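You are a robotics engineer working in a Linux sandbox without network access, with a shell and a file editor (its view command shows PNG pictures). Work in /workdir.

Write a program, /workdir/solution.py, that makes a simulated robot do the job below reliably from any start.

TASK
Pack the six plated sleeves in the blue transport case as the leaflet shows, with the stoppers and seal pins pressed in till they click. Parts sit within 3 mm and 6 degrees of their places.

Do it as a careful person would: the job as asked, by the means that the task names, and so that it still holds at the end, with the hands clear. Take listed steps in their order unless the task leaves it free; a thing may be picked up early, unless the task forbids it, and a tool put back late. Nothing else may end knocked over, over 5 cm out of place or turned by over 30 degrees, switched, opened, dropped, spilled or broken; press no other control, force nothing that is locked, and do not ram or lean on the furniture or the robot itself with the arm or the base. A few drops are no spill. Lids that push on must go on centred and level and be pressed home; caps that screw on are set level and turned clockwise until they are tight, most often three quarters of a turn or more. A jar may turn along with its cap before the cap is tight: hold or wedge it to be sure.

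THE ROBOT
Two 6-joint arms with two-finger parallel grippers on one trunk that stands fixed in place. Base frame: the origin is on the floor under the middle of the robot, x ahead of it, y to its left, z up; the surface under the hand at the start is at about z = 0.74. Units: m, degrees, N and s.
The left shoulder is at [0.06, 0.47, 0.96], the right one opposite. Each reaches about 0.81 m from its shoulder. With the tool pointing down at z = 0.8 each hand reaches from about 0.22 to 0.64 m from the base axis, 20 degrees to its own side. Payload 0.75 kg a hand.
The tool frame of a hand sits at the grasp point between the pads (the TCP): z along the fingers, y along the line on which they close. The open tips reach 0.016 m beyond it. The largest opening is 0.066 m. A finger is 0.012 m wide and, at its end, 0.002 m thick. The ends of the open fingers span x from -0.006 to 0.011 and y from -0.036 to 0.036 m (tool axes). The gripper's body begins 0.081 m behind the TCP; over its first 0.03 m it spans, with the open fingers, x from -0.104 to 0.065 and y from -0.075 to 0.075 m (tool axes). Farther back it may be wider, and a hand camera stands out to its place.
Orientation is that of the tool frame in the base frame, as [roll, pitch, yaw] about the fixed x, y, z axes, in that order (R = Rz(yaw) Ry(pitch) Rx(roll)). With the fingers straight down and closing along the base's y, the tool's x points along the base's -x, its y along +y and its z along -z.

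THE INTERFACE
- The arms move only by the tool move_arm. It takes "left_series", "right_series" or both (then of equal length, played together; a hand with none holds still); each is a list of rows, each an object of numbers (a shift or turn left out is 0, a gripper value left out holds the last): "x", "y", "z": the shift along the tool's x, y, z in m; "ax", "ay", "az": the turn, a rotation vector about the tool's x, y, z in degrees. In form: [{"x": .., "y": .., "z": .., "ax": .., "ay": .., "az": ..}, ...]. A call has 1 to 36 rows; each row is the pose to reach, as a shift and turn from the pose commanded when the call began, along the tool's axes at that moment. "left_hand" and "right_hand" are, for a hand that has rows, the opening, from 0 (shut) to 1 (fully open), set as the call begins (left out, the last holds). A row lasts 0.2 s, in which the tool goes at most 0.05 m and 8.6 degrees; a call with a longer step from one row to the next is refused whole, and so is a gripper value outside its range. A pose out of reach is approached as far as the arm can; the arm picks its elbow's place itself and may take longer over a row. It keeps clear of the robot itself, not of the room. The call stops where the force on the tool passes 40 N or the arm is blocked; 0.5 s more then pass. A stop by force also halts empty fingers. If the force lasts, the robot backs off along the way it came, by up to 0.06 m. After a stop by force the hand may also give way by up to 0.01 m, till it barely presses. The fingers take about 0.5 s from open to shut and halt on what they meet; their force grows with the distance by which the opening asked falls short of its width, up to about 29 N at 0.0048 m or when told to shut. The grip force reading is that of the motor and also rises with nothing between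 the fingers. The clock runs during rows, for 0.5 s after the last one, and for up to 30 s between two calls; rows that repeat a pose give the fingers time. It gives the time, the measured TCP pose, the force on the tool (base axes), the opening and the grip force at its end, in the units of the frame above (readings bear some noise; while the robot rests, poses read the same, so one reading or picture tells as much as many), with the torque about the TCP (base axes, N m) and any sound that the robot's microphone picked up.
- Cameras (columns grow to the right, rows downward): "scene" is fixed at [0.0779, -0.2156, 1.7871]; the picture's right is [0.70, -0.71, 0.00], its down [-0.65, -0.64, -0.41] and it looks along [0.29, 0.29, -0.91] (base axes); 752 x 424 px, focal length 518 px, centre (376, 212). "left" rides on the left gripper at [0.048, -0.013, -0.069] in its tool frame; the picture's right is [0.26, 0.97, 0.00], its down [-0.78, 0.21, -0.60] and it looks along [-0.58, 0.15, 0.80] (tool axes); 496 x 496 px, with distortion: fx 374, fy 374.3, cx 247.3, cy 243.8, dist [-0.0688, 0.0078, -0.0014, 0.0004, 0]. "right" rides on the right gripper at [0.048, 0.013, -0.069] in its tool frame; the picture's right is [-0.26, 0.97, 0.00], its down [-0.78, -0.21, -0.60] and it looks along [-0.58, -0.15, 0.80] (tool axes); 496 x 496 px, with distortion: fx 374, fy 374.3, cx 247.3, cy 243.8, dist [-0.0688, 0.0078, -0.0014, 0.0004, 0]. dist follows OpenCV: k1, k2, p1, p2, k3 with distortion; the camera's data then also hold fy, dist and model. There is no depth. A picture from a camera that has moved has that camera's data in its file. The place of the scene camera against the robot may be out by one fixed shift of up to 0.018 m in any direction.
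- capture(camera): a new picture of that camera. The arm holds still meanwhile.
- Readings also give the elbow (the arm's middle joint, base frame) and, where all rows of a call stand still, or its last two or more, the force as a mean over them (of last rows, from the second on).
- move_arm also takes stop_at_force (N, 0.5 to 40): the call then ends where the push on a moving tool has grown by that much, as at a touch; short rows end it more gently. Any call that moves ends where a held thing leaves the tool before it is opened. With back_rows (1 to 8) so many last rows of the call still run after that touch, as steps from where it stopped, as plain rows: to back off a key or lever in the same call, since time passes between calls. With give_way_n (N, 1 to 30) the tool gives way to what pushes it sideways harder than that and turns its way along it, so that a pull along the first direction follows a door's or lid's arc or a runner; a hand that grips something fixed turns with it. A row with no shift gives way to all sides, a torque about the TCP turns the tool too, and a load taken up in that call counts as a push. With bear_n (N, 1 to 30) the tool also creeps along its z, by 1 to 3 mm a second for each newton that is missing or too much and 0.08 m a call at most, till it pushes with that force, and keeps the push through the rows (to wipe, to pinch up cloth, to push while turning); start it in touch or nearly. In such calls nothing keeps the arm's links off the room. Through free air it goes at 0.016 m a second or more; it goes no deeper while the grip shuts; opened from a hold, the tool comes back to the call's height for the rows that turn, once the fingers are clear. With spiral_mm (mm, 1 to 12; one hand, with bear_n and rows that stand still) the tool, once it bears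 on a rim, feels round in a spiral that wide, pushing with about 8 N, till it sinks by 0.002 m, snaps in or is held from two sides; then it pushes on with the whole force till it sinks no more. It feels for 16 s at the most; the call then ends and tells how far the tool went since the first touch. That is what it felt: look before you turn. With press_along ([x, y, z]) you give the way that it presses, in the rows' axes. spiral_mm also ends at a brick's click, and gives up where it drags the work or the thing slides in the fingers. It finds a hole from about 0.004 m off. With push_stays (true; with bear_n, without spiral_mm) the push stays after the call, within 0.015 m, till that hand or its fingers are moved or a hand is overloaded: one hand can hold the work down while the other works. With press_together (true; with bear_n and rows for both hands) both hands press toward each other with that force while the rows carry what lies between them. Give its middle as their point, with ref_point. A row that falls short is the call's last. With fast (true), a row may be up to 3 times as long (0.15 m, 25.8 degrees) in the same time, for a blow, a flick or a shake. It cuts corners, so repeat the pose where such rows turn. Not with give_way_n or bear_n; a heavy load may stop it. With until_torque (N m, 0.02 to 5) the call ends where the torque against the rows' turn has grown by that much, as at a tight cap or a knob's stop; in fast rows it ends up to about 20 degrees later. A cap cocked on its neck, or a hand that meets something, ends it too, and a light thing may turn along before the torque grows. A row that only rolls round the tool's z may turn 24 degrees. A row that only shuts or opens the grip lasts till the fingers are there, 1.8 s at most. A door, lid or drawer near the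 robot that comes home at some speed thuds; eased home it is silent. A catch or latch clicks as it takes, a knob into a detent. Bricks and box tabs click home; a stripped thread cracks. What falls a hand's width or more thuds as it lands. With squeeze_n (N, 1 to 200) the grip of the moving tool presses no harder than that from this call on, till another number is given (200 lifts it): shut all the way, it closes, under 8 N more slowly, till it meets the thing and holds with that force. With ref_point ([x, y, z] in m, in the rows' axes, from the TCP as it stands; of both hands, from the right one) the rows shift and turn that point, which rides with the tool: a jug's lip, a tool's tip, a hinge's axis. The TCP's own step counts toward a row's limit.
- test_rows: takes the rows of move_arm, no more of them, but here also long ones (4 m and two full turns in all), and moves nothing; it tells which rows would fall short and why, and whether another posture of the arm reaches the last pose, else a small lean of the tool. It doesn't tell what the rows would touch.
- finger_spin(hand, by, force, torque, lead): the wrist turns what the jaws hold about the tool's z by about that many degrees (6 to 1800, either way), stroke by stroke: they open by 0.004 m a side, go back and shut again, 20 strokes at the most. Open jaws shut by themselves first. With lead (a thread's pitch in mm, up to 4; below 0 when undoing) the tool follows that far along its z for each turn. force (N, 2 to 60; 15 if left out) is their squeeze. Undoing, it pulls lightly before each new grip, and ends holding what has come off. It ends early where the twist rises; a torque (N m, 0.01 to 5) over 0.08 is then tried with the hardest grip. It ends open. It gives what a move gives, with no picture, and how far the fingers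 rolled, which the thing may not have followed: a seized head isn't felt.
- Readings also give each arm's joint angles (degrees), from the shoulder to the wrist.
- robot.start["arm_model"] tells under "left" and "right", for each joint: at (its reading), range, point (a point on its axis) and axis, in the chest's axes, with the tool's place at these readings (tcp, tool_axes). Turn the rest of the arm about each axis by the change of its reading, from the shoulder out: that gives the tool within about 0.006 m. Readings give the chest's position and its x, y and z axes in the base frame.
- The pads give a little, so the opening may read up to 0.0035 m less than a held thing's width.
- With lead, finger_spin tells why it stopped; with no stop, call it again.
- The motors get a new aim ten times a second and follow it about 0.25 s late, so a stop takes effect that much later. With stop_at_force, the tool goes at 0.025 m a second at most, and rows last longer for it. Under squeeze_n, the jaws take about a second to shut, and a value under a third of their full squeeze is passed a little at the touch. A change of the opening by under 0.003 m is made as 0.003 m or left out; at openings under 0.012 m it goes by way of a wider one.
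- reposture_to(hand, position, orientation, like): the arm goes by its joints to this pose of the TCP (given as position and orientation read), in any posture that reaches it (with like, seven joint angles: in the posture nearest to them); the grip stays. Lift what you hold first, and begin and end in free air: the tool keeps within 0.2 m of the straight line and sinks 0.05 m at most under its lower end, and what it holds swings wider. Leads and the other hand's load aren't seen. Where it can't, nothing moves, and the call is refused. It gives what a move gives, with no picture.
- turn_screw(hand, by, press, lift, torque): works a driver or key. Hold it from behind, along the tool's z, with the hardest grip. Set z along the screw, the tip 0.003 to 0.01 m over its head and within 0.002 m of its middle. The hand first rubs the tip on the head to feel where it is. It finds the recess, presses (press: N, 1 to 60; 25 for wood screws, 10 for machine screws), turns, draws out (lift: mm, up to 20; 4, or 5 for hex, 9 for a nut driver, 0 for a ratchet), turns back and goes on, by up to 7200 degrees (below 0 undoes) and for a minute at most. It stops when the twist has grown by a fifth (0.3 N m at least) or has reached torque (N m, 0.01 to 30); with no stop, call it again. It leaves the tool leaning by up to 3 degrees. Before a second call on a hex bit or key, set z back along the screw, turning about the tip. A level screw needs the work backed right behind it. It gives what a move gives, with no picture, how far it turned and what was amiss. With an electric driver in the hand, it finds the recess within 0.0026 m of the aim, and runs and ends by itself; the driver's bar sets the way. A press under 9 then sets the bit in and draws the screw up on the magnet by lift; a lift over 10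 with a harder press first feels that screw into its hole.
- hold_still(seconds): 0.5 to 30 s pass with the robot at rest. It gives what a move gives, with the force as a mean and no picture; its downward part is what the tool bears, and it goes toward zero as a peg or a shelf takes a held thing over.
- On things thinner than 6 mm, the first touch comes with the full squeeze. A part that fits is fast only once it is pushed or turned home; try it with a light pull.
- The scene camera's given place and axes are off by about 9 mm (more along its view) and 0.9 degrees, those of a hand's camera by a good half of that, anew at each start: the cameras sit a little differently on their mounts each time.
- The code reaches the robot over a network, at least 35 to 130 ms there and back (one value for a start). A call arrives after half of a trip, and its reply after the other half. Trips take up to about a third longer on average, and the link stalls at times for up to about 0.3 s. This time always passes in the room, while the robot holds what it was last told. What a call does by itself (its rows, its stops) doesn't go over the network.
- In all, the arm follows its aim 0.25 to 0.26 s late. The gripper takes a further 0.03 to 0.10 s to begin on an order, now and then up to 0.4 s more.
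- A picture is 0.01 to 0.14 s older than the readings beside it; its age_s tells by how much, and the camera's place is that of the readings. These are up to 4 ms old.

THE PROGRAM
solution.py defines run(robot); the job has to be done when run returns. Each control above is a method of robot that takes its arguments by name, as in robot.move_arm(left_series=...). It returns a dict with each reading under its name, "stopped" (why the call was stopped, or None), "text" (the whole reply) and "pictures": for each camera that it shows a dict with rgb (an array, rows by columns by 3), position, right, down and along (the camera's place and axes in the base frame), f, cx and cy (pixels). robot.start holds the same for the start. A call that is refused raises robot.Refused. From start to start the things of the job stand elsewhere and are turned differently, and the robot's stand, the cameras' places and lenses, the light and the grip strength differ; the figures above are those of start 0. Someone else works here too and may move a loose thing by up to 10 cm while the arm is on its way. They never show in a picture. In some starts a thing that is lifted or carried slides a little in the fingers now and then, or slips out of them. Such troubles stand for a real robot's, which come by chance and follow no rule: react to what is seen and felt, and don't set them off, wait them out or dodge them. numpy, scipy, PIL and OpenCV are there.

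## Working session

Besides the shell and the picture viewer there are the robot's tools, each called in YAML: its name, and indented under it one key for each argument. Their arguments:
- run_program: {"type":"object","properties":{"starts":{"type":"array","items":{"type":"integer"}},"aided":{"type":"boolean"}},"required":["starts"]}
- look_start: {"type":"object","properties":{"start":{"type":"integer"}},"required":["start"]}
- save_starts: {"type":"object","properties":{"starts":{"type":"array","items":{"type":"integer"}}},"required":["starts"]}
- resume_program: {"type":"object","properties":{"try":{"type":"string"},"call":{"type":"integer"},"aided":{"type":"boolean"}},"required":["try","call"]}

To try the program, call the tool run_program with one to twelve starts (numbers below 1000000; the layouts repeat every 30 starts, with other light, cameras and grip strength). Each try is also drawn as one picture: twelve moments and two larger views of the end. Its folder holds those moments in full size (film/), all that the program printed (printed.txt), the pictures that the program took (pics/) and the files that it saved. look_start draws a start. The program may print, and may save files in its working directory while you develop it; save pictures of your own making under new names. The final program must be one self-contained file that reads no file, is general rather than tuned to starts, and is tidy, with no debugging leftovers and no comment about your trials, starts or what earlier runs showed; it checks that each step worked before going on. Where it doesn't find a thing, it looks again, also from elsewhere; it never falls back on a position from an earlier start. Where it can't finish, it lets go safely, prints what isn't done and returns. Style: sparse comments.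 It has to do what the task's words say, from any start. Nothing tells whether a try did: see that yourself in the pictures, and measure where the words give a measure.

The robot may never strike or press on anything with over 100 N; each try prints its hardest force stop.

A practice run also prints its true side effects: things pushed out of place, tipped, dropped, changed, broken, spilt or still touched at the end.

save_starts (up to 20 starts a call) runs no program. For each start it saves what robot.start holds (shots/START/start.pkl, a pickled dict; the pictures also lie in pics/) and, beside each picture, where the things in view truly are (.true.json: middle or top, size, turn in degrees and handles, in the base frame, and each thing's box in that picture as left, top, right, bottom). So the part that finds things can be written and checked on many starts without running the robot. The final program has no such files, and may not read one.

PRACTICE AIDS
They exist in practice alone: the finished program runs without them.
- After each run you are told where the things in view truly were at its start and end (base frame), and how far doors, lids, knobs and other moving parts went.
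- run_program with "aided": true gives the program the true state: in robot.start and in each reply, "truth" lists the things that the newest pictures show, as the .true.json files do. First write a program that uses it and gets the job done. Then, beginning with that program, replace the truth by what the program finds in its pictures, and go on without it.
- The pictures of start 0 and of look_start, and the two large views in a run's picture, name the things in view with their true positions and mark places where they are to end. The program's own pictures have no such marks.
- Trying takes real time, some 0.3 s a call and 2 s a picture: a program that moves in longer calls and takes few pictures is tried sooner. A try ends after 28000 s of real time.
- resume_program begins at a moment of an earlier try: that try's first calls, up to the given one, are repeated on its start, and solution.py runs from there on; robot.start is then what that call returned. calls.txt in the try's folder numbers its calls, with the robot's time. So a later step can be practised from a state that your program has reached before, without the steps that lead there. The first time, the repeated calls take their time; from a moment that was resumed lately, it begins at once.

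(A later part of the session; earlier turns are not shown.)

```bash
cd /workdir && wc -l src/*.py && cat mk.sh && cat src/a_geom.py src/b_arm.py
```

```text
  114 src/a_geom.py
  236 src/b_arm.py
  104 src/c_shapes.py
  291 src/d_vision.py
   81 src/dev.py
    6 src/e10.py
   16 src/e11.py
   21 src/e12.py
   77 src/e_space.py
  268 src/f_scene.py
  165 src/g_plan.py
  227 src/h_work.py
  388 src/i_job.py
 1994 total
#!/bin/bash
# mk.sh [experiment [run call]]
cd /workdir/src; cat [a-z]_*.py ${1:+dev.py $1.py} > ../solution.py
if [ -n "$1" ]; then python3 - "$2" "$3" >> ../solution.py <<'PY'
import sys,glob,pickle,base64
if sys.argv[1]:
    a,*b=sys.argv[1].split('_')
    m=pickle.load(open(glob.glob('/workdir/runs/%03d_*%s'%(int(a),'start'+b[0] if b else ''))[0]+'/log.pkl','rb'))['marks']; n=int(sys.argv[2])
    print('RESUME=(%d,%r)'%(n,base64.b64encode(pickle.dumps(m[n],2)).decode()))
else: print('RESUME=None')
PY
fi
python3 -m py_compile ../solution.py
"""Packs the plated sleeves into the transport case, step by step as the leaflet shows."""
import functools
import heapq

import cv2
import numpy as np
from scipy.optimize import least_squares
from scipy.spatial import ConvexHull
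from scipy.spatial.transform import Rotation

TABLE = 0.74
MM = 0.001
norm = np.linalg.norm


class Trouble(Exception):
    """A step could not be done."""


class Stuck(Trouble):
    """No grasp leads on from how things stand."""


class Lost(Trouble):
    """A part is not where it was thought to be."""

    def __init__(self, part, dropped=False):
        super().__init__(f'the {part.shape.name} slipped from the hand' if dropped else f'lost sight of the {part.shape.name}')
        self.part, self.dropped = part, dropped


# ---------------------------------------------------------------- geometry

def pose(R=np.eye(3), p=(0, 0, 0)):
    R, p = np.asarray(R, float), np.asarray(p, float)
    T = np.zeros(np.broadcast_shapes(R.shape[:-2], p.shape[:-1]) + (4, 4))
    T[..., :3, :3], T[..., :3, 3], T[..., 3, 3] = R, p, 1
    return T


def shift(x=0, y=0, z=0):
    return pose(p=np.stack(np.broadcast_arrays(x, y, z), -1))


def turn(axis, degrees):
    a = np.radians(degrees)
    i, j = {'x': (1, 2), 'y': (2, 0), 'z': (0, 1)}[axis]
    T = np.tile(np.eye(4), np.shape(a) + (1, 1))
    T[..., i, i] = T[..., j, j] = np.cos(a)
    T[..., j, i], T[..., i, j] = np.sin(a), -np.sin(a)
    return T


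def inv(T):
    R = np.swapaxes(T[..., :3, :3], -1, -2)
    return pose(R, -(R @ T[..., :3, 3:])[..., 0])


def apply(T, X):
    X = np.asarray(X, float)
    if X.ndim == 1:
        return T[..., :3, :3] @ X + T[..., :3, 3]
    return X @ np.swapaxes(T[..., :3, :3], -1, -2) + T[..., None, :3, 3]


def twist(x):
    x = np.asarray(x, float)
    return pose(Rotation.from_rotvec(x[..., 3:]).as_matrix(), x[..., :3])


def untwist(T):
    return np.concatenate([T[..., :3, 3], Rotation.from_matrix(T[..., :3, :3]).as_rotvec()], -1)


def adjoint(T):
    A = np.kron(np.eye(2), T[:3, :3])
    A[:3, 3:] = np.cross(T[:3, 3], T[:3, :3].T).T
    return A


def spread(mm, degrees):
    """Covariance of a pose from its standard deviations."""
    return np.diag(np.r_[np.broadcast_to(mm, 3) * MM, np.radians(np.broadcast_to(degrees, 3))] ** 2)


def about(point, degrees):
    """A turn round the vertical through a point."""
    return pose(p=point) @ turn('z', degrees) @ pose(p=-np.asarray(point))


def on_table(x, y, yaw=0, z=0):
    return shift(x, y, TABLE + z) @ turn('z', yaw)


def yaw_of(T):
    return np.degrees(np.arctan2(T[..., 1, 0], T[..., 0, 0]))


def lean_of(T):
    return np.degrees(np.arccos(np.clip(T[..., 2, 2], -1, 1)))


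def wrap(degrees, period=360):
    return (degrees + period / 2) % period - period / 2


def grid(*axes):
    return [a.ravel() for a in np.meshgrid(*axes, indexing='ij')]


def aim(azimuth, tilt):
    """Tool pointing down, then swung by tilt towards azimuth, its camera behind."""
    return turn('z', azimuth) @ turn('y', 180 - np.asarray(tilt, float))


# ---------------------------------------------------------------- arms

LIMITS = np.array([[-170, 170], [-60, 70], [20, 160], [-105, 105], [7, 122], [-170, 170]], float)
STIFFNESS = np.array([1.5, 4.0, 4.0, 0.86, 1.6, 0.4])
FRICTION = np.array([0.11, 0.69, 0.28, 0.07, 0.07, 0.03])
OPENING, SHUT = 0.066, 0.0008


class Arm:
    """Kinematics, calibration and friction-compensated motion of one arm."""

    def __init__(self, robot, side):
        self.robot, self.side = robot, side
        self.sign = 1 if side == 'left' else -1
        model = robot.start['arm_model'][side]
        points = np.array(model['point'])
        self.shoulder = points[1] + robot.start['chest position']
        upper = points[3] - points[1]
        self.upper = norm(upper)
        self.crank = np.degrees(np.arctan2(norm(upper[:2]), upper[2])) - model['at'][1]
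        self.fore, self.hand = norm(points[5] - points[3]), norm(points[5] - model['tcp'])
        self.note(robot.start)
        self.mount = inv(self.fk(self.q)) @ camera_pose(robot.start['pictures'][side])
        self.calibrate(np.zeros(21))
        self.lag = np.array([-FRICTION, FRICTION])
        self.load, self.grasp, self.choice = None, None, None
        self.woods, self.parked, self.snaps = [], False, 0
        self.command, self.in_step = self.q + self.droop(self.q), False

    def calibrate(self, x):
        self.calibration, self.offset, self.flex = x, x[:6], x[18:]
        self.flange = twist(x[6:12])
        self.base = shift(*self.shoulder) @ twist(x[12:18]) @ shift(*-self.shoulder)

    def frames(self, q):
        q = np.moveaxis(np.asarray(q, float), -1, 0)
        f1 = shift(*self.shoulder) @ turn('z', q[0])
        f2 = f1 @ turn('y', q[1] + self.crank)
        f3 = f2 @ shift(z=self.upper) @ turn('y', q[2] - self.crank - 90)
        f4 = f3 @ shift(self.fore) @ turn('x', q[3])
        f5 = f4 @ turn('y', q[4])
        return f1, f2, f3, f4, f5, f5 @ turn('x', q[5]) @ shift(self.hand) @ turn('y', 90)

    def fk(self, q):
        return self.frames(q)[5]

    def ik(self, T):
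        w = T[..., :3, 3] - self.hand * T[..., :3, 2] - self.shoulder
        r, d = norm(w[..., :2], axis=-1), norm(w, axis=-1)
        a, b = self.upper, self.fore
        bend = np.arccos(np.clip((d * d - a * a - b * b) / (2 * a * b), -1, 1))
        rise = np.arctan2(r, w[..., 2]) - np.arctan2(b * np.sin(bend), a + b * np.cos(bend))
        q1, q2, q3 = np.degrees([np.arctan2(w[..., 1], w[..., 0]), rise, bend])
        q2, q3 = q2 - self.crank, q3 + self.crank
        W = inv(turn('z', q1) @ turn('y', q2 + q3 - 90)) @ T @ turn('y', -90)
        wrist = np.degrees([np.arctan2(W[..., 1, 0], -W[..., 2, 0]), np.arccos(np.clip(W[..., 0, 0], -1, 1)),
                            np.arctan2(W[..., 0, 1], W[..., 0, 2])])
        return np.stack([q1, q2, q3, *wrist], -1)

    def sag(self, q):
        error = np.zeros(np.shape(q)) + self.offset
        pitch = np.radians(np.cumsum(np.asarray(q)[..., [1, 2, 4]], -1))
        error[..., [1, 2, 4]] += self.flex * (np.sin(pitch) - [0.5, 0.9, 0.2])
        return error

    def tool(self, q=None):
        q = self.q if q is None else q
        return self.base @ self.fk(q + self.sag(q)) @ self.flange

    def joints(self, T):
        q = self.ik(inv(self.base) @ T @ inv(self.flange))
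        return q - self.sag(q - self.offset)

    def within_reach(self, T):
        """Joint angles for poses, drawn towards the shoulder where they lie too far."""
        wrist = T[..., :3, 3] - self.hand * T[..., :3, 2] - self.shoulder
        limit = np.sqrt(np.maximum((self.upper + self.fore - 0.0025) ** 2 - wrist[..., 2] ** 2, 0))
        excess = np.maximum(1 - limit / norm(wrist[..., :2], axis=-1), 0)
        return np.clip(self.joints(shift(-wrist[..., 0] * excess, -wrist[..., 1] * excess) @ T), *LIMITS.T)

    def jacobian(self, q, point):
        """Motion of a point of the tool, in m and rad per rad."""
        frames = self.frames(q)
        axes = np.array([f[:3, k] for f, k in zip(frames, (2, 1, 1, 0, 1, 2))])
        at = apply(frames[5], point)
        return np.vstack([np.cross(axes, at - np.array([f[:3, 3] for f in frames])).T, axes.T])

    @staticmethod
    def slack(q):
        return np.minimum(q - LIMITS[:, 0], LIMITS[:, 1] - q).min(-1)

    def note(self, reply):
        get = lambda name: reply[f'{self.side}_{name}']
        R = Rotation.from_euler('xyz', get('orientation'), degrees=True).as_matrix()
        self.q = self.ik(pose(R, get('position')))
        self.width, self.force = get('grip_width'), np.array(get('ft_force'))

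    def droop(self, q):
        """The lead that the joints need to bear the arm and its load."""
        weight = self.load.shape.weight if self.load else 0
        own = np.array([0, -0.41 - 1.2 * np.sin(np.radians(q[1] + self.crank)), -0.44, 0, -0.09, -0.12])
        return own + weight * self.jacobian(q, (0, 0, 0))[2] / STIFFNESS

    def sync(self):
        """Gives the controller an absolute aim, so that its relative rows are known exactly."""
        T = self.fk(self.command)
        try:
            reply = self.robot.reposture_to(hand=self.side, position=T[:3, 3].tolist(), like=np.insert(self.command, 2, 0).tolist(),
                                            orientation=Rotation.from_matrix(T[:3, :3]).as_euler('xyz', degrees=True).tolist())
        except self.robot.Refused:
            return
        self.note(reply)
        self.in_step = not reply['stopped']

    def send(self, commands, width=None, **options):
        """Plays commanded joint angles as rows; tells whether all of them ran."""
        rows, last = [], self.command
        for q in commands:
            fine = self.fk(np.linspace(last, q, 9))
            step = 8 * norm(untwist(inv(fine[:-1]) @ fine[1:]).reshape(8, 2, 3), axis=2).max(0)
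            n = int(max(step[0] / 0.046, np.degrees(step[1]) / 8, abs(q - last).max() / 12)) + 1
            rows += list(np.linspace(last, q, n + 1)[1:])
            last = q
        if width is not None:
            options[f'{self.side}_hand'] = float(np.clip(width / OPENING, 0, 1))
        while rows:
            steps = untwist(inv(self.fk(self.command)) @ self.fk(rows[:36]))
            steps[:, 3:] = np.degrees(steps[:, 3:])
            n = max(1, int(np.cumprod(norm(steps[:, 3:], axis=1) < 150).sum()))
            series = [dict(zip(('x', 'y', 'z', 'ax', 'ay', 'az'), s.tolist())) for s in steps[:n]]
            reply = self.robot.move_arm(**{f'{self.side}_series': series}, **options)
            self.note(reply)
            self.snaps += 'snap' in reply['text']
            self.command, rows = rows[n - 1], rows[n:]
            short = reply['stopped'] or 'out of reach' in reply['text']
            if short:
                self.command, self.in_step = self.q if reply['stopped'] else self.q + self.droop(self.q), False
            if self.load and (self.width < SHUT or 'left the tool' in reply['text']):
                part, self.load = self.load, None
                part.pose = self.tool() @ self.grasp
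                raise Lost(part, dropped=True)
            if short:
                return False
        return True

    def follow(self, path, learn=True, wiggle=True, **options):
        """Runs through joint angles, leading each joint by its friction lag."""
        before, last, lead = self.q, self.q, self.command - self.q - self.droop(self.q)
        commands, way = [], np.zeros(6)
        for q in path:
            moves = abs(q - last) > 0.03
            way = np.where(moves, np.sign(q - last), way)
            lead = np.where(moves, np.where(way > 0, self.lag[1], self.lag[0]), lead)
            last = np.where(moves, q, last)
            commands.append(last + lead + self.droop(last))
        # A slight roll before the end makes the controller take even the smallest step.
        done = self.send(commands[:-1] + [commands[-1] + [0, 0, 0, 0, 0, 1.2 * wiggle]] + commands[-1:] * 2, **options)
        if done and learn:
            miss = np.where(way != 0, last - self.q, 0)
            slid = (way * (self.q - before) > 0.08) | (abs(last - before) > 1) | (way * miss > 0)
            self.lag += np.clip(miss * slid, -0.5, 0.5) * np.where([way < 0, way > 0], 0.4, 0.15)
        return done

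    def line(self, T, step=0.012, **options):
        """Straight move of the tool."""
        here = self.tool()
        d = untwist(inv(here) @ T)
        n = int(max(norm(d[:3]) / step, np.degrees(norm(d[3:])) / (step * 200))) + 1
        return self.follow(self.joints(here @ twist(np.outer(ease(n), d))), **options)

    def settle(self, T, point, mm=(0.45, 0.45, 1.2), degrees=0.8, tries=10):
        """Nudges the joints till a point of the tool and its turn are where T has them."""
        scale = np.r_[np.array(mm) * MM, np.radians(np.broadcast_to(degrees, 3))]
        for k in range(tries):
            here = self.tool()
            error = np.r_[apply(T, point) - apply(here, point), untwist(T @ inv(here))[3:]] / scale
            if abs(error).max() < 1 + 0.12 * k:
                break
            J = self.jacobian(self.q, point) * np.radians(1) / scale[:, None]
            cost = np.array([8, 12, 8, 1, 1, 1.]) ** 2 / max(1, abs(error).max() / 2) ** 2
            dq = np.linalg.solve(J.T @ J + np.diag(cost), J.T @ error)
            idle = abs(dq) < [0.05, 0.08, 0.06, 0.04, 0.04, 0.1]
            dq = np.linalg.solve(J.T @ J + np.diag(cost + idle * 1e6), J.T @ error)
            if not self.follow([self.q + dq]):
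                break
        dbg('    settle', k, error * scale * [1e3, 1e3, 1e3, 57, 57, 57])

    def height(self, T, point):
        return (apply(self.tool(), point) - apply(T, point))[2]

    def lower(self, T, point, step=0.004, force=5.5):
        """Comes down on a pose by short steps, so that any touch is light; gives the height left."""
        left, stalls, trim = self.height(T, point), 0, np.zeros(6)
        while left > MM and stalls < (1 if self.force[2] > force else 4):
            wanted = min(step, left)
            q = self.joints(shift(z=left - wanted) @ T)
            self.follow([q + trim], learn=False, wiggle=False)
            trim += 0.45 * (q - self.q)
            left, before = self.height(T, point), left
            stalls = stalls + 1 if before - left < 0.25 * wanted else 0
            dbg('    lower', (apply(self.tool(), point) - apply(T, point)) * 1e3, 'Fz', self.force[2])
        return left

    def press(self, point, depth):
        """Pushes a point of the tool straight down, harder step by step, till something snaps."""
        start, trim = self.tool(), np.zeros(6)
        for force in np.arange(4, 36, 3):
            moved = apply(self.tool(), point) - apply(start, point)
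            if self.snaps or norm(moved[:2]) > 0.004 or moved[2] < -depth:
                break
            wanted = self.joints(shift(z=moved[2]) @ start)
            trim += 0.7 * (wanted - self.q)
            load = -force * self.jacobian(self.q, point)[2] / STIFFNESS
            lead = self.droop(self.q) + self.lag.mean(0) + np.clip(load * 4, -1, 1) * (self.lag[1] - self.lag[0]) / 2
            if not self.send([np.clip(wanted + lead + load + trim, *LIMITS.T)] * 2):
                break
        dbg('    press', force, (apply(self.tool(), point) - apply(start, point)) * 1e3, 'F', self.force, self.snaps)
        self.send(np.linspace(self.command, self.q + self.droop(self.q) + self.lag.mean(0), 5)[1:])

    def grip(self, width, **options):
        return self.send([self.command] * 2, width, **options)


def ease(n):
    """n or a few more fractions that rise gently from 0 to 1."""
    if n < 3:
        return np.arange(1, n + 1) / n
    speed = np.cumsum(np.r_[0.35, 0.7, np.ones(n - 1), 0.7, 0.35, 0.12])
    return speed / speed[-1]


def camera_pose(picture):
    axes = np.array([picture['right'], picture['down'], picture['along']]).T
    return pose(Rotation.from_matrix(axes).as_matrix(), picture['position'])
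```

```bash
cd /workdir && cat src/c_shapes.py src/d_vision.py
```

```text
# ---------------------------------------------------------------- shapes (given in mm)

def box(x, y, z):
    """Corners of a box; a single number is a half-width."""
    return np.array(grid(*[(-a, a) if np.isscalar(a) else a for a in (x, y, z)]), float).T


def lathe(*profile, sides=40):
    a = (np.arange(sides) + 0.5) * 2 * np.pi / sides
    return np.vstack([np.c_[r * np.cos(a), r * np.sin(a), np.full(sides, z)] for r, z in profile])


def rounded(x, y, z, radius):
    ball = lathe(*[(radius * np.cos(a), radius * np.sin(a)) for a in np.radians((-75, -45, -15, 15, 45, 75))], sides=12)
    return np.where(ball > 0, [x, y, z[1]], [-x, -y, z[0]]) + ball - radius * np.sign(ball)


def mirrored(solid, axis):
    return [solid, solid * np.where(np.arange(3) == axis, -1, 1)]


class Shape:
    """Convex solids: those that show the shape's colour, and plain ones that only hide and collide."""

    def __init__(self, name, colour, solids, plain=(), weight=0):
        self.name, self.colour, self.weight = name, colour, weight
        self.solids, self.plain = [s * MM for s in solids], [s * MM for s in plain]
        self.planes = [np.unique(ConvexHull(s).equations.round(6), axis=0) for s in self.solids + self.plain]
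        self.corners = np.vstack(self.solids + self.plain)
        self.centre = (self.corners.min(0) + self.corners.max(0)) / 2
        self.radius = norm(self.corners - self.centre, axis=1).max()


class Part:
    """A thing at a place: on its own in the base frame, or packed and then in the frame of its holder."""

    def __init__(self, shape, place, holder=None):
        self.shape, self.place, self.holder = shape, place, holder
        self.patches, self.failures, self.merit = None, 0, 0

    @property
    def pose(self):
        return self.holder.pose @ self.place if self.holder else self.place

    @pose.setter
    def pose(self, where):
        self.place = inv(self.holder.pose) @ where if self.holder else where

    @property
    def centre(self):
        return apply(self.pose, self.shape.centre)


def finger_solids(width):
    blade = np.vstack([box((-1.4, 8.8), (0, 1.7), (16,)), box((-21.3, 20.7), (5.7, 26.2), (-40.5,))])
    knuckle = lathe((9.5, 7), (9.5, 26), sides=20)[:, [0, 2, 1]] + [19.5, 0, -51]
    root = box((-26, 22), (6.5, 27), (-62, -41))
    return [s for solid in (blade, knuckle, root) for s in mirrored(solid * MM + [0, width * 0.505, 0], 1)]


CASE = Shape('case', 'blue', [
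    box(68.7, 46.2, (0, 3)),
    *mirrored(np.vstack([box((66, 69), 44.6, (0, 34.8)), box((66, 67.15), 44.5, (40,))]), 0),
    *mirrored(np.vstack([box(66.9, (43.5, 46.4), (0, 34.8)), box(66.9, (43.5, 44.5), (40,))]), 1),
    *mirrored(box((66, 68.7), 46.2, (0, 20)), 0),
    *mirrored(box((68, 73), 46.45, (16.7, 19.7)), 0), *mirrored(box(69, (46, 50.6), (16.7, 19.7)), 1),
    *mirrored(box((68, 109), 11.6, (0, 20)), 0)], weight=2)
LONG = Shape('long divider', 'white', [
    *mirrored(np.vstack([box((24.5, 65.5), 1.5, (0, 31)), box((26.4, 65.5), 1.5, (34,))]), 0),
    np.vstack([box(20.5, 1.5, (0, 31)), box(18.6, 1.5, (34,))]), box(65.5, 1.5, (0, 17))])
SHORT = Shape('short divider', 'white', [
    *mirrored(np.vstack([box((2, 43), 1.5, (3, 34)), box((3.9, 43), 1.5, (0,))]), 0), box(43, 1.5, (17, 34))])
SLEEVE = Shape('sleeve', 'gold', [lathe((16.3, 0), (17.05, 0.7), (17.05, 57.4), (16.4, 58))], weight=1.4)
BORE = Shape('bore', 'dark', [lathe((11, 56.9), (11, 57))])
STOPPER = Shape('stopper', 'green', [lathe((9.7, 0), (10.3, 2), (10.3, 10.5)), lathe((15.05, 10.5), (15.05, 11.6)),
                                     lathe((6.7, 11.6), (6.7, 25.3), (6, 26))])
HOOD = Shape('hood', 'blue', [rounded(35, 8, (64, 88), 3), *mirrored(box((73, 109.3), 11.6, (0, 3.7)), 0),
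                              *mirrored(box((73, 75), 11.6, (0, 18)), 0)], [box(73.2, 50.3, (0, 64.5))], weight=1.6)
CLOSED = Shape('case', 'blue', [s / MM for s in CASE.solids] + [s / MM + [0, 0, 20] for s in HOOD.solids], [HOOD.plain[0] / MM + [0, 0, 20]])
PIN = Shape('seal pin', 'red', [lathe((8.95, 15), (8.95, 31.4), (7, 33.1), sides=12), lathe((2.2, 0), (3.9, 1.8), (3.9, 15))])
RACK = Shape('rack', 'brown', [box(75.1, 50.1, (0, 18))])
BLOCK = Shape('pin block', 'brown', [box(40, 15, (0, 20))])
LEAFLET = Shape('leaflet', 'white', [np.vstack([box((0, 130), 210, (0,)), box((115, 130), 210, (265,))])])

DIVIDERS = LONG, SHORT
SMALL = SLEEVE, STOPPER, PIN
ORDER = LONG, SHORT, SLEEVE, STOPPER, HOOD, PIN


def resting(shape, *turns, yaws=(0,)):
    """Poses in which a shape stands on z = 0."""
    return [turn('z', yaw) @ shift(z=-apply(T, shape.corners)[:, 2].min()) @ T for T in turns for yaw in yaws]


UPRIGHT, ON_SIDE = np.eye(4), turn('y', 90)
for kind in (CASE, CLOSED, HOOD, RACK, BLOCK):
    kind.rests = resting(kind, UPRIGHT, yaws=range(0, 180, 10))
for kind in (LONG, SHORT):
    kind.rests = resting(kind, turn('x', 90), yaws=range(0, 360, 15))
SLEEVE.rests = resting(SLEEVE, UPRIGHT)
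STOPPER.rests = resting(STOPPER, UPRIGHT)
PIN.rests = resting(PIN, ON_SIDE, yaws=range(0, 360, 20))


# ---------------------------------------------------------------- pictures

COLOURS = {
    'blue': lambda u, v, light: (v - 0.5 * u - np.clip(0.4 + 0.6 * light, 0.53, 0.66)) / 0.15,
    'green': lambda u, v, light: np.minimum(-u - 0.36, 0.35 - v) / 0.15,
    'red': lambda u, v, light: (u - 0.45) / 0.15,
    'gold': lambda u, v, light: np.minimum(-v - 1.6 * u - 0.13, u + 0.3) / 0.08,
    'brown': lambda u, v, light: np.min([u - 0.055, 0.4 - u, (v + 1.6 * u + 0.1) / 2], 0) / 0.035,
    'black': lambda u, v, light: (0.6 - light) / 0.1,
    'dark': lambda u, v, light: (0.33 - light) / 0.1,
    'white': lambda u, v, light: np.min([v - 0.11, 0.66 - v + 0.5 * u, 0.05 - u, (light - 0.42) / 2], 0) / 0.07,
}
BORDER = 14


def sample(image, uv):
    uv = uv.astype(np.float32)
    return cv2.remap(image, uv[..., 0], uv[..., 1], cv2.INTER_LINEAR)


def chroma(rgb):
    logs = np.log(np.maximum(rgb, 0) + 4)
    return logs[..., 0] - logs[..., 1], logs[..., 2] - logs[..., 1]


def wood_colour(image):
    """Chroma and brightness of the table top in a picture that shows much of it."""
    pixels = image[::3, ::3].reshape(-1, 3)
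    pixels = pixels[pixels.max(1) > 60]
    uv = np.array(chroma(pixels)).T
    counts, us, vs = np.histogram2d(*uv.T, (18, 22), [[-0.02, 0.34], [-0.58, -0.14]])
    i, j = np.unravel_index(cv2.GaussianBlur(counts, (0, 0), 1).argmax(), counts.shape)
    near = norm(uv - [us[i] + 0.01, vs[j] + 0.01], axis=1) < 0.06
    return np.r_[np.median(uv[near], 0), np.median(pixels[near, 1])] if near.sum() > 1500 else None


class View:
    """An undistorted picture of a hand camera."""

    def __init__(self, arm, picture, of_fingers=False):
        self.arm, self.q = arm, arm.q
        self.focal = np.array([picture['f'], picture['fy']])
        self.middle = np.array([picture['cx'], picture['cy']]) + BORDER
        K = np.array([[picture['f'], 0, picture['cx']], [0, picture['fy'], picture['cy']], [0, 0, 1]])
        rows, columns = picture['rgb'].shape[:2]
        mx, my = cv2.initUndistortRectifyMap(K, np.array(picture['dist'], float), None, K + np.outer([BORDER, BORDER, 0], [0, 0, 1]),
                                             (columns + 2 * BORDER, rows + 2 * BORDER), cv2.CV_32FC1)
        self.image = cv2.GaussianBlur(cv2.remap(picture['rgb'], mx, my, cv2.INTER_CUBIC).astype(np.float32), (0, 0), 0.7)
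        self.free = ((mx > 1) & (my > 1) & (mx < columns - 2) & (my < rows - 2)).astype(np.float32)
        if not of_fingers:
            self.free[cv2.dilate(self.paint(finger_solids(arm.width), inv(arm.mount)), np.ones((9, 9))) > 0] = 0
        wood = wood_colour(self.image)
        if wood is not None:
            arm.woods.append(wood)
        self.update()

    def update(self):
        self.pose = self.arm.tool(self.q) @ self.arm.mount
        self.from_world = inv(self.pose)

    def pixels(self, C):
        return C[..., :2] / np.maximum(C[..., 2:], 1e-3) * self.focal + self.middle

    def ground(self, uv, z):
        ray = self.pose[:3, :3] @ np.r_[(uv - self.middle) / self.focal, 1]
        return self.pose[:3, 3] + ray * (z - self.pose[2, 3]) / min(ray[2], -0.05)

    def paint(self, solids, T, scale=1):
        mask = np.zeros(self.free[::scale, ::scale].shape, np.uint8)
        for solid in solids:
            uv = np.clip(self.pixels(apply(T, solid)) / scale, -2e4, 2e4)
            cv2.fillConvexPoly(mask, cv2.convexHull(np.round(uv * 16).astype(np.int32)), 1, shift=4)
        return mask

    def score(self, colour, rgb):
        """From -1 to 1: how surely these pixels have that colour."""
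        wood = np.median(self.arm.woods, 0)
        u, v = chroma(rgb)
        return np.clip(COLOURS[colour](u - wood[0], v - wood[1], rgb[..., 1] / wood[2]), -1, 1)

    def contour(self, shape, T, step=4):
        """Points of the shape on its outline, and the outline's normals in the picture."""
        hulls, points, normals, owners = [], [], [], []
        for solid in shape.solids:
            C = apply(T, solid)
            if C[:, 2].min() < 0.008:
                continue
            uv = self.pixels(C)
            i = cv2.convexHull(uv.astype(np.float32), returnPoints=False)[:, 0]
            j = np.roll(i, -1)
            length = norm(uv[j] - uv[i], axis=1) + 1e-9
            n = (uv[j] - uv[i])[:, ::-1] * [1, -1] / length[:, None]
            n *= np.sign((n * (uv[i] - uv[i].mean(0))).sum())
            run = np.r_[0, np.cumsum(length)]
            t = np.arange(step / 2, run[-1], step)
            e = np.searchsorted(run, t) - 1
            a = (t - run[e]) / length[e]
            a = a * C[i[e], 2] / (a * C[i[e], 2] + (1 - a) * C[j[e], 2])
            points.append(solid[i[e]] + (solid[j[e]] - solid[i[e]]) * a[:, None])
            normals.append(n[e])
            owners.append(np.full(len(e), len(hulls)))
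            hulls.append((n, (n * uv[i]).sum(1)))
        if not hulls:
            return np.zeros((0, 3)), np.zeros((0, 2))
        X, N, owner = map(np.concatenate, (points, normals, owners))
        uv = self.pixels(apply(T, X))
        keep = self.shows(uv)
        X, N, owner, outside = X[keep], N[keep], owner[keep], (uv + 2 * N)[keep]
        keep = np.ones(len(X), bool)
        for k, (n, d) in enumerate(hulls):
            keep &= (owner == k) | ((outside @ n.T - d).max(1) > 0)
        return X[keep], N[keep]

    def shows(self, uv):
        i = np.clip(np.round(uv), 0, np.array(self.free.shape[::-1]) - 1).astype(int)
        return self.free[i[..., 1], i[..., 0]] * (i > 0).all(-1) > 0

    def covered(self, part):
        solids = [s for s in part.shape.solids + part.shape.plain if apply(self.from_world @ part.pose, s)[:, 2].max() > 0.02]
        return cv2.dilate(self.paint(solids, self.from_world @ part.pose, 2), np.ones((5, 5))) > 0

    def guess(self, shape, rest, uv, area, signed):
        """Slides a resting pose over a patch: how well it matches, and where."""
        middle = apply(rest, shape.solids[0].mean(0))
        at = self.ground(uv, TABLE + middle[2])
        if not in_area(at):
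            return None
        for _ in range(2):
            mask = self.paint(shape.solids, self.from_world @ shift(*(at - middle)) @ rest, 2)
            if not 0.15 < area / max(mask.sum(), 1) < 5:
                return None
            template = 2.0 * mask - cv2.dilate(mask, np.ones((7, 7)))
            x, y, w, h = cv2.boundingRect((template != 0).astype(np.uint8))
            r = int(0.45 * max(w, h))
            window = np.pad(signed, r)[y:y + h + 2 * r, x:x + w + 2 * r]
            match = cv2.matchTemplate(window, template[y:y + h, x:x + w].astype(np.float32), cv2.TM_CCORR)
            uv = uv + 2 * (np.array(np.unravel_index(match.argmax(), match.shape))[::-1] - r)
            at = self.ground(uv, TABLE + middle[2])
        return (match.max(), shift(*(at - middle)) @ rest) if in_area(at) else None

    def edges(self, shape, where, others, reach):
        """Outline points with a colour edge nearby: points, normals, edge places and the number sought."""
        T = self.from_world @ where
        X, N = self.contour(shape, T)
        eye, P = self.pose[:3, 3], apply(where, X)
        keep = ~hidden(apply(inv(where), eye), X, shape.planes[len(shape.solids):], -0.0006)
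        lone = keep.copy()
        for other in others:
            in_line = blocks(other, eye, eye + (P - eye) * 3, 0.0012)
            if in_line.any():
                keep &= ~(in_line if other.shape.colour == shape.colour else blocks(other, eye, P, 0.0012))
                lone &= ~in_line | (other.shape.colour == 'blue')
        X, N, lone = X[keep], N[keep], lone[keep]
        if len(X) < 4:
            return X[:0], N[:0], np.zeros(0), 0
        uv, t = self.pixels(apply(T, X)), np.arange(-reach - 4, reach + 5)
        at = uv[:, None] + N[:, None] * t[:, None]
        rgb = sum(sample(self.image, at + k * N[:, None, ::-1] * [1, -1]) for k in (-1.2, 0, 1.2)) / 3
        windows = np.lib.stride_tricks.sliding_window_view
        free = windows(sample(self.free, at) > 0.99, 8, 1).all(2)
        steps = windows(self.score(shape.colour, rgb), 8, 1) @ np.repeat([1., -1.], 4) * free
        if shape.colour in ('gold', 'white', 'red'):
            against_case = windows(self.score('blue', rgb), 8, 1) @ np.repeat([-1., 1.], 4) * free
            steps = np.maximum(steps, against_case * lone[:, None])
        k, row = np.argmax(steps - 0.06 * abs(t[3:-4] + 0.5), 1), np.arange(len(X))
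        good = steps[row, k] > 4.2
        run = rgb[row[:, None], k[:, None] + np.arange(8)]
        inner, outer = run[:, :2].mean(1), run[:, -2:].mean(1)
        d = inner - outer - 0.7 * (inner - outer).mean(1, keepdims=True)
        share = ((run - outer[:, None]) * d[:, None]).sum(2) / (((inner - outer) * d).sum(1)[:, None] + 1e-6)
        edge = (N * uv).sum(1) + t[k] + np.clip(share, -0.3, 1.3).sum(1) - 0.5
        return X[good], N[good], edge[good], int((good | free[:, reach]).sum())


def in_area(point):
    return 0.2 < point[0] < 0.85 and abs(point[1]) < 0.68


def hidden(eye, ends, solids, margin):
    """Which lines of sight pass through any of the solids, given by their planes."""
    out = np.zeros(len(ends), bool)
    for planes in solids:
        a = planes[:, :3] @ eye + planes[:, 3] - margin
        b = ends @ planes[:, :3].T + planes[:, 3] - margin
        t = a / np.where(a == b, 1e-12, a - b)
        enter = np.where(a > 0, np.where(b < 0, t, 2), 0).max(1)
        out |= enter < np.where((b > 0) & (a <= 0), t, 1).min(1)
    return out


def blocks(part, eye, ends, margin):
    rays, towards = ends - eye, part.centre - eye
    t = np.clip(rays @ towards / (rays * rays).sum(1), 0, 1)
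    near = norm(rays * t[:, None] - towards, axis=1) < part.shape.radius + margin
    if near.any():
        back = inv(part.pose)
        near[near] = hidden(apply(back, eye), apply(back, ends[near]), part.shape.planes, margin)
    return near


class Fit:
    """Pose of a shape whose outline matches the views; doubt is the prior's covariance in the given frame."""

    def __init__(self, shape, where, views, others, frame, doubt, reaches=(16, 8, 4, 3), view_doubt=spread(0.3, 0.1)):
        x, local, prior = np.zeros(6), inv(frame) @ where, np.linalg.inv(doubt)
        for reach in reaches:
            found = [view.edges(shape, frame @ twist(x) @ local, others, reach) for view in views]
            sigma = max(reach / 4, 0.6)
            for _ in range(4):
                H, g, misses, moved = prior.copy(), prior @ x, [], twist(x) @ local
                for view, (X, N, edge, _) in zip(views, found):
                    T, P = view.from_world @ frame, apply(moved, X)
                    C = apply(T, P)
                    miss, pull = (N * view.pixels(C)).sum(1) - edge, N * view.focal
                    slope = np.c_[pull, -(pull * C[:, :2]).sum(1) / C[:, 2]] / C[:, 2:] @ T[:3, :3]
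                    J = np.c_[slope, np.cross(P, slope)]
                    weighted = J.T * 0.2 / (sigma ** 2 + miss ** 2)
                    soften = np.linalg.inv(np.eye(6) + weighted @ J @ view_doubt)
                    H, g = H + soften @ weighted @ J, g + soften @ weighted @ miss
                    misses.append(miss)
                x = untwist(twist(-np.linalg.solve(H, g)) @ twist(x))
        self.pose, self.change, self.doubt = frame @ twist(x) @ local, x, np.linalg.inv(H)
        self.information = H - prior
        self.sought = sum(f[3] for f in found)
        self.hits = int((abs(np.concatenate(misses)) < 1.3).sum())
        self.share, self.merit = self.hits / max(self.sought, 1), self.hits - 0.5 * self.sought


def search(shape, views, known, verify):
    """Yields fits for patches of the shape's colour that no known part explains."""
    for view in views:
        signed = (view.score(shape.colour, view.image) * view.free)[::2, ::2].astype(np.float32)
        for part in known:
            signed[view.covered(part)] = 0
        patches = cv2.morphologyEx((signed > 0.3).astype(np.uint8), cv2.MORPH_OPEN, np.ones((2, 2)))
        _, labels, stats, middles = cv2.connectedComponentsWithStats(patches)
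        for k in 1 + np.argsort(-stats[1:, 4])[:12]:
            if stats[k, 4] < 12 or signed[labels == k].mean() < 0.3:
                continue
            guesses = [view.guess(shape, rest, 2 * middles[k], stats[k, 4], signed) for rest in shape.rests]
            guesses = sorted((g for g in guesses if g), key=lambda g: -g[0])[:4]
            fits = [verify(view, where) for score, where in guesses if score > 0.8 * guesses[0][0]]
            if any(fits):
                best = max((fit for fit in fits if fit), key=lambda fit: fit.merit)
                signed[view.covered(Part(shape, best.pose))] = 0
                yield best


# ---------------------------------------------------------------- calibration

CALIBRATION_DOUBT = np.r_[0.8, 0.8, 0.8, 2.5, 2.5, 2.5, [0.0012] * 3, 0.004, 0.009, 0.004, [0.002] * 3, [0.003] * 3, [0.3] * 3]


def calibrate(arms, sightings, place):
    """Fits both arms' errors and the case's place (x, y, yaw) to sightings of it; gives the place and the misses."""
    def misses(z):
        out = [z[:42] / np.tile(CALIBRATION_DOUBT, 2)]
        for arm, x in zip(arms, z[:42].reshape(2, -1)):
            arm.calibrate(x)
            mine = [s[1:] for s in sightings if s[0] is arm]
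            if mine:
                q, seen, weight = map(np.array, zip(*mine))
                error = untwist(inv(arm.tool(q) @ arm.mount @ seen) @ on_table(*z[42:]))
                error = (weight @ error[..., None])[..., 0]
                out.append((error / (1 + (error ** 2).sum(1, keepdims=True) / 25) ** 0.25).ravel())
        return np.concatenate(out)

    scale = np.r_[CALIBRATION_DOUBT, CALIBRATION_DOUBT, 0.01, 0.01, 2]
    start = np.r_[arms[0].calibration, arms[1].calibration, place]
    best = least_squares(lambda z: misses(z * scale), start / scale, method='lm', xtol=1e-5, ftol=1e-5).x * scale
    return best[42:], norm(misses(best)[42:].reshape(-1, 6), axis=1)


def sighting(view, fit):
    soft = fit.information @ np.linalg.inv(np.eye(6) + spread(0.25, 0.12) @ fit.information)
    values, vectors = np.linalg.eigh((soft + soft.T) / 2)
    return view.arm, view.q, view.from_world @ fit.pose, np.sqrt(np.maximum(values, 0))[:, None] * vectors.T


def find_mount(arm, views):
    """Fits the camera's place on the hand to the outline of the fingers."""
    doubt = spread((6, 6, 10), 0.5)
    for k, (view, width) in enumerate(views + views):
        fingers = Shape('fingers', 'black', [s / MM for s in finger_solids(width)[:4]])
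        fit = Fit(fingers, view.pose @ inv(arm.mount), [view], [], view.pose, doubt,
                  (48, 24, 12, 6, 3) if k == 0 else (12, 6, 3), spread(0.15, 0.03))
        if fit.hits > 60:
            arm.mount, doubt = inv(fit.pose) @ view.pose, fit.doubt
    return doubt[0, 0] < MM ** 2
```

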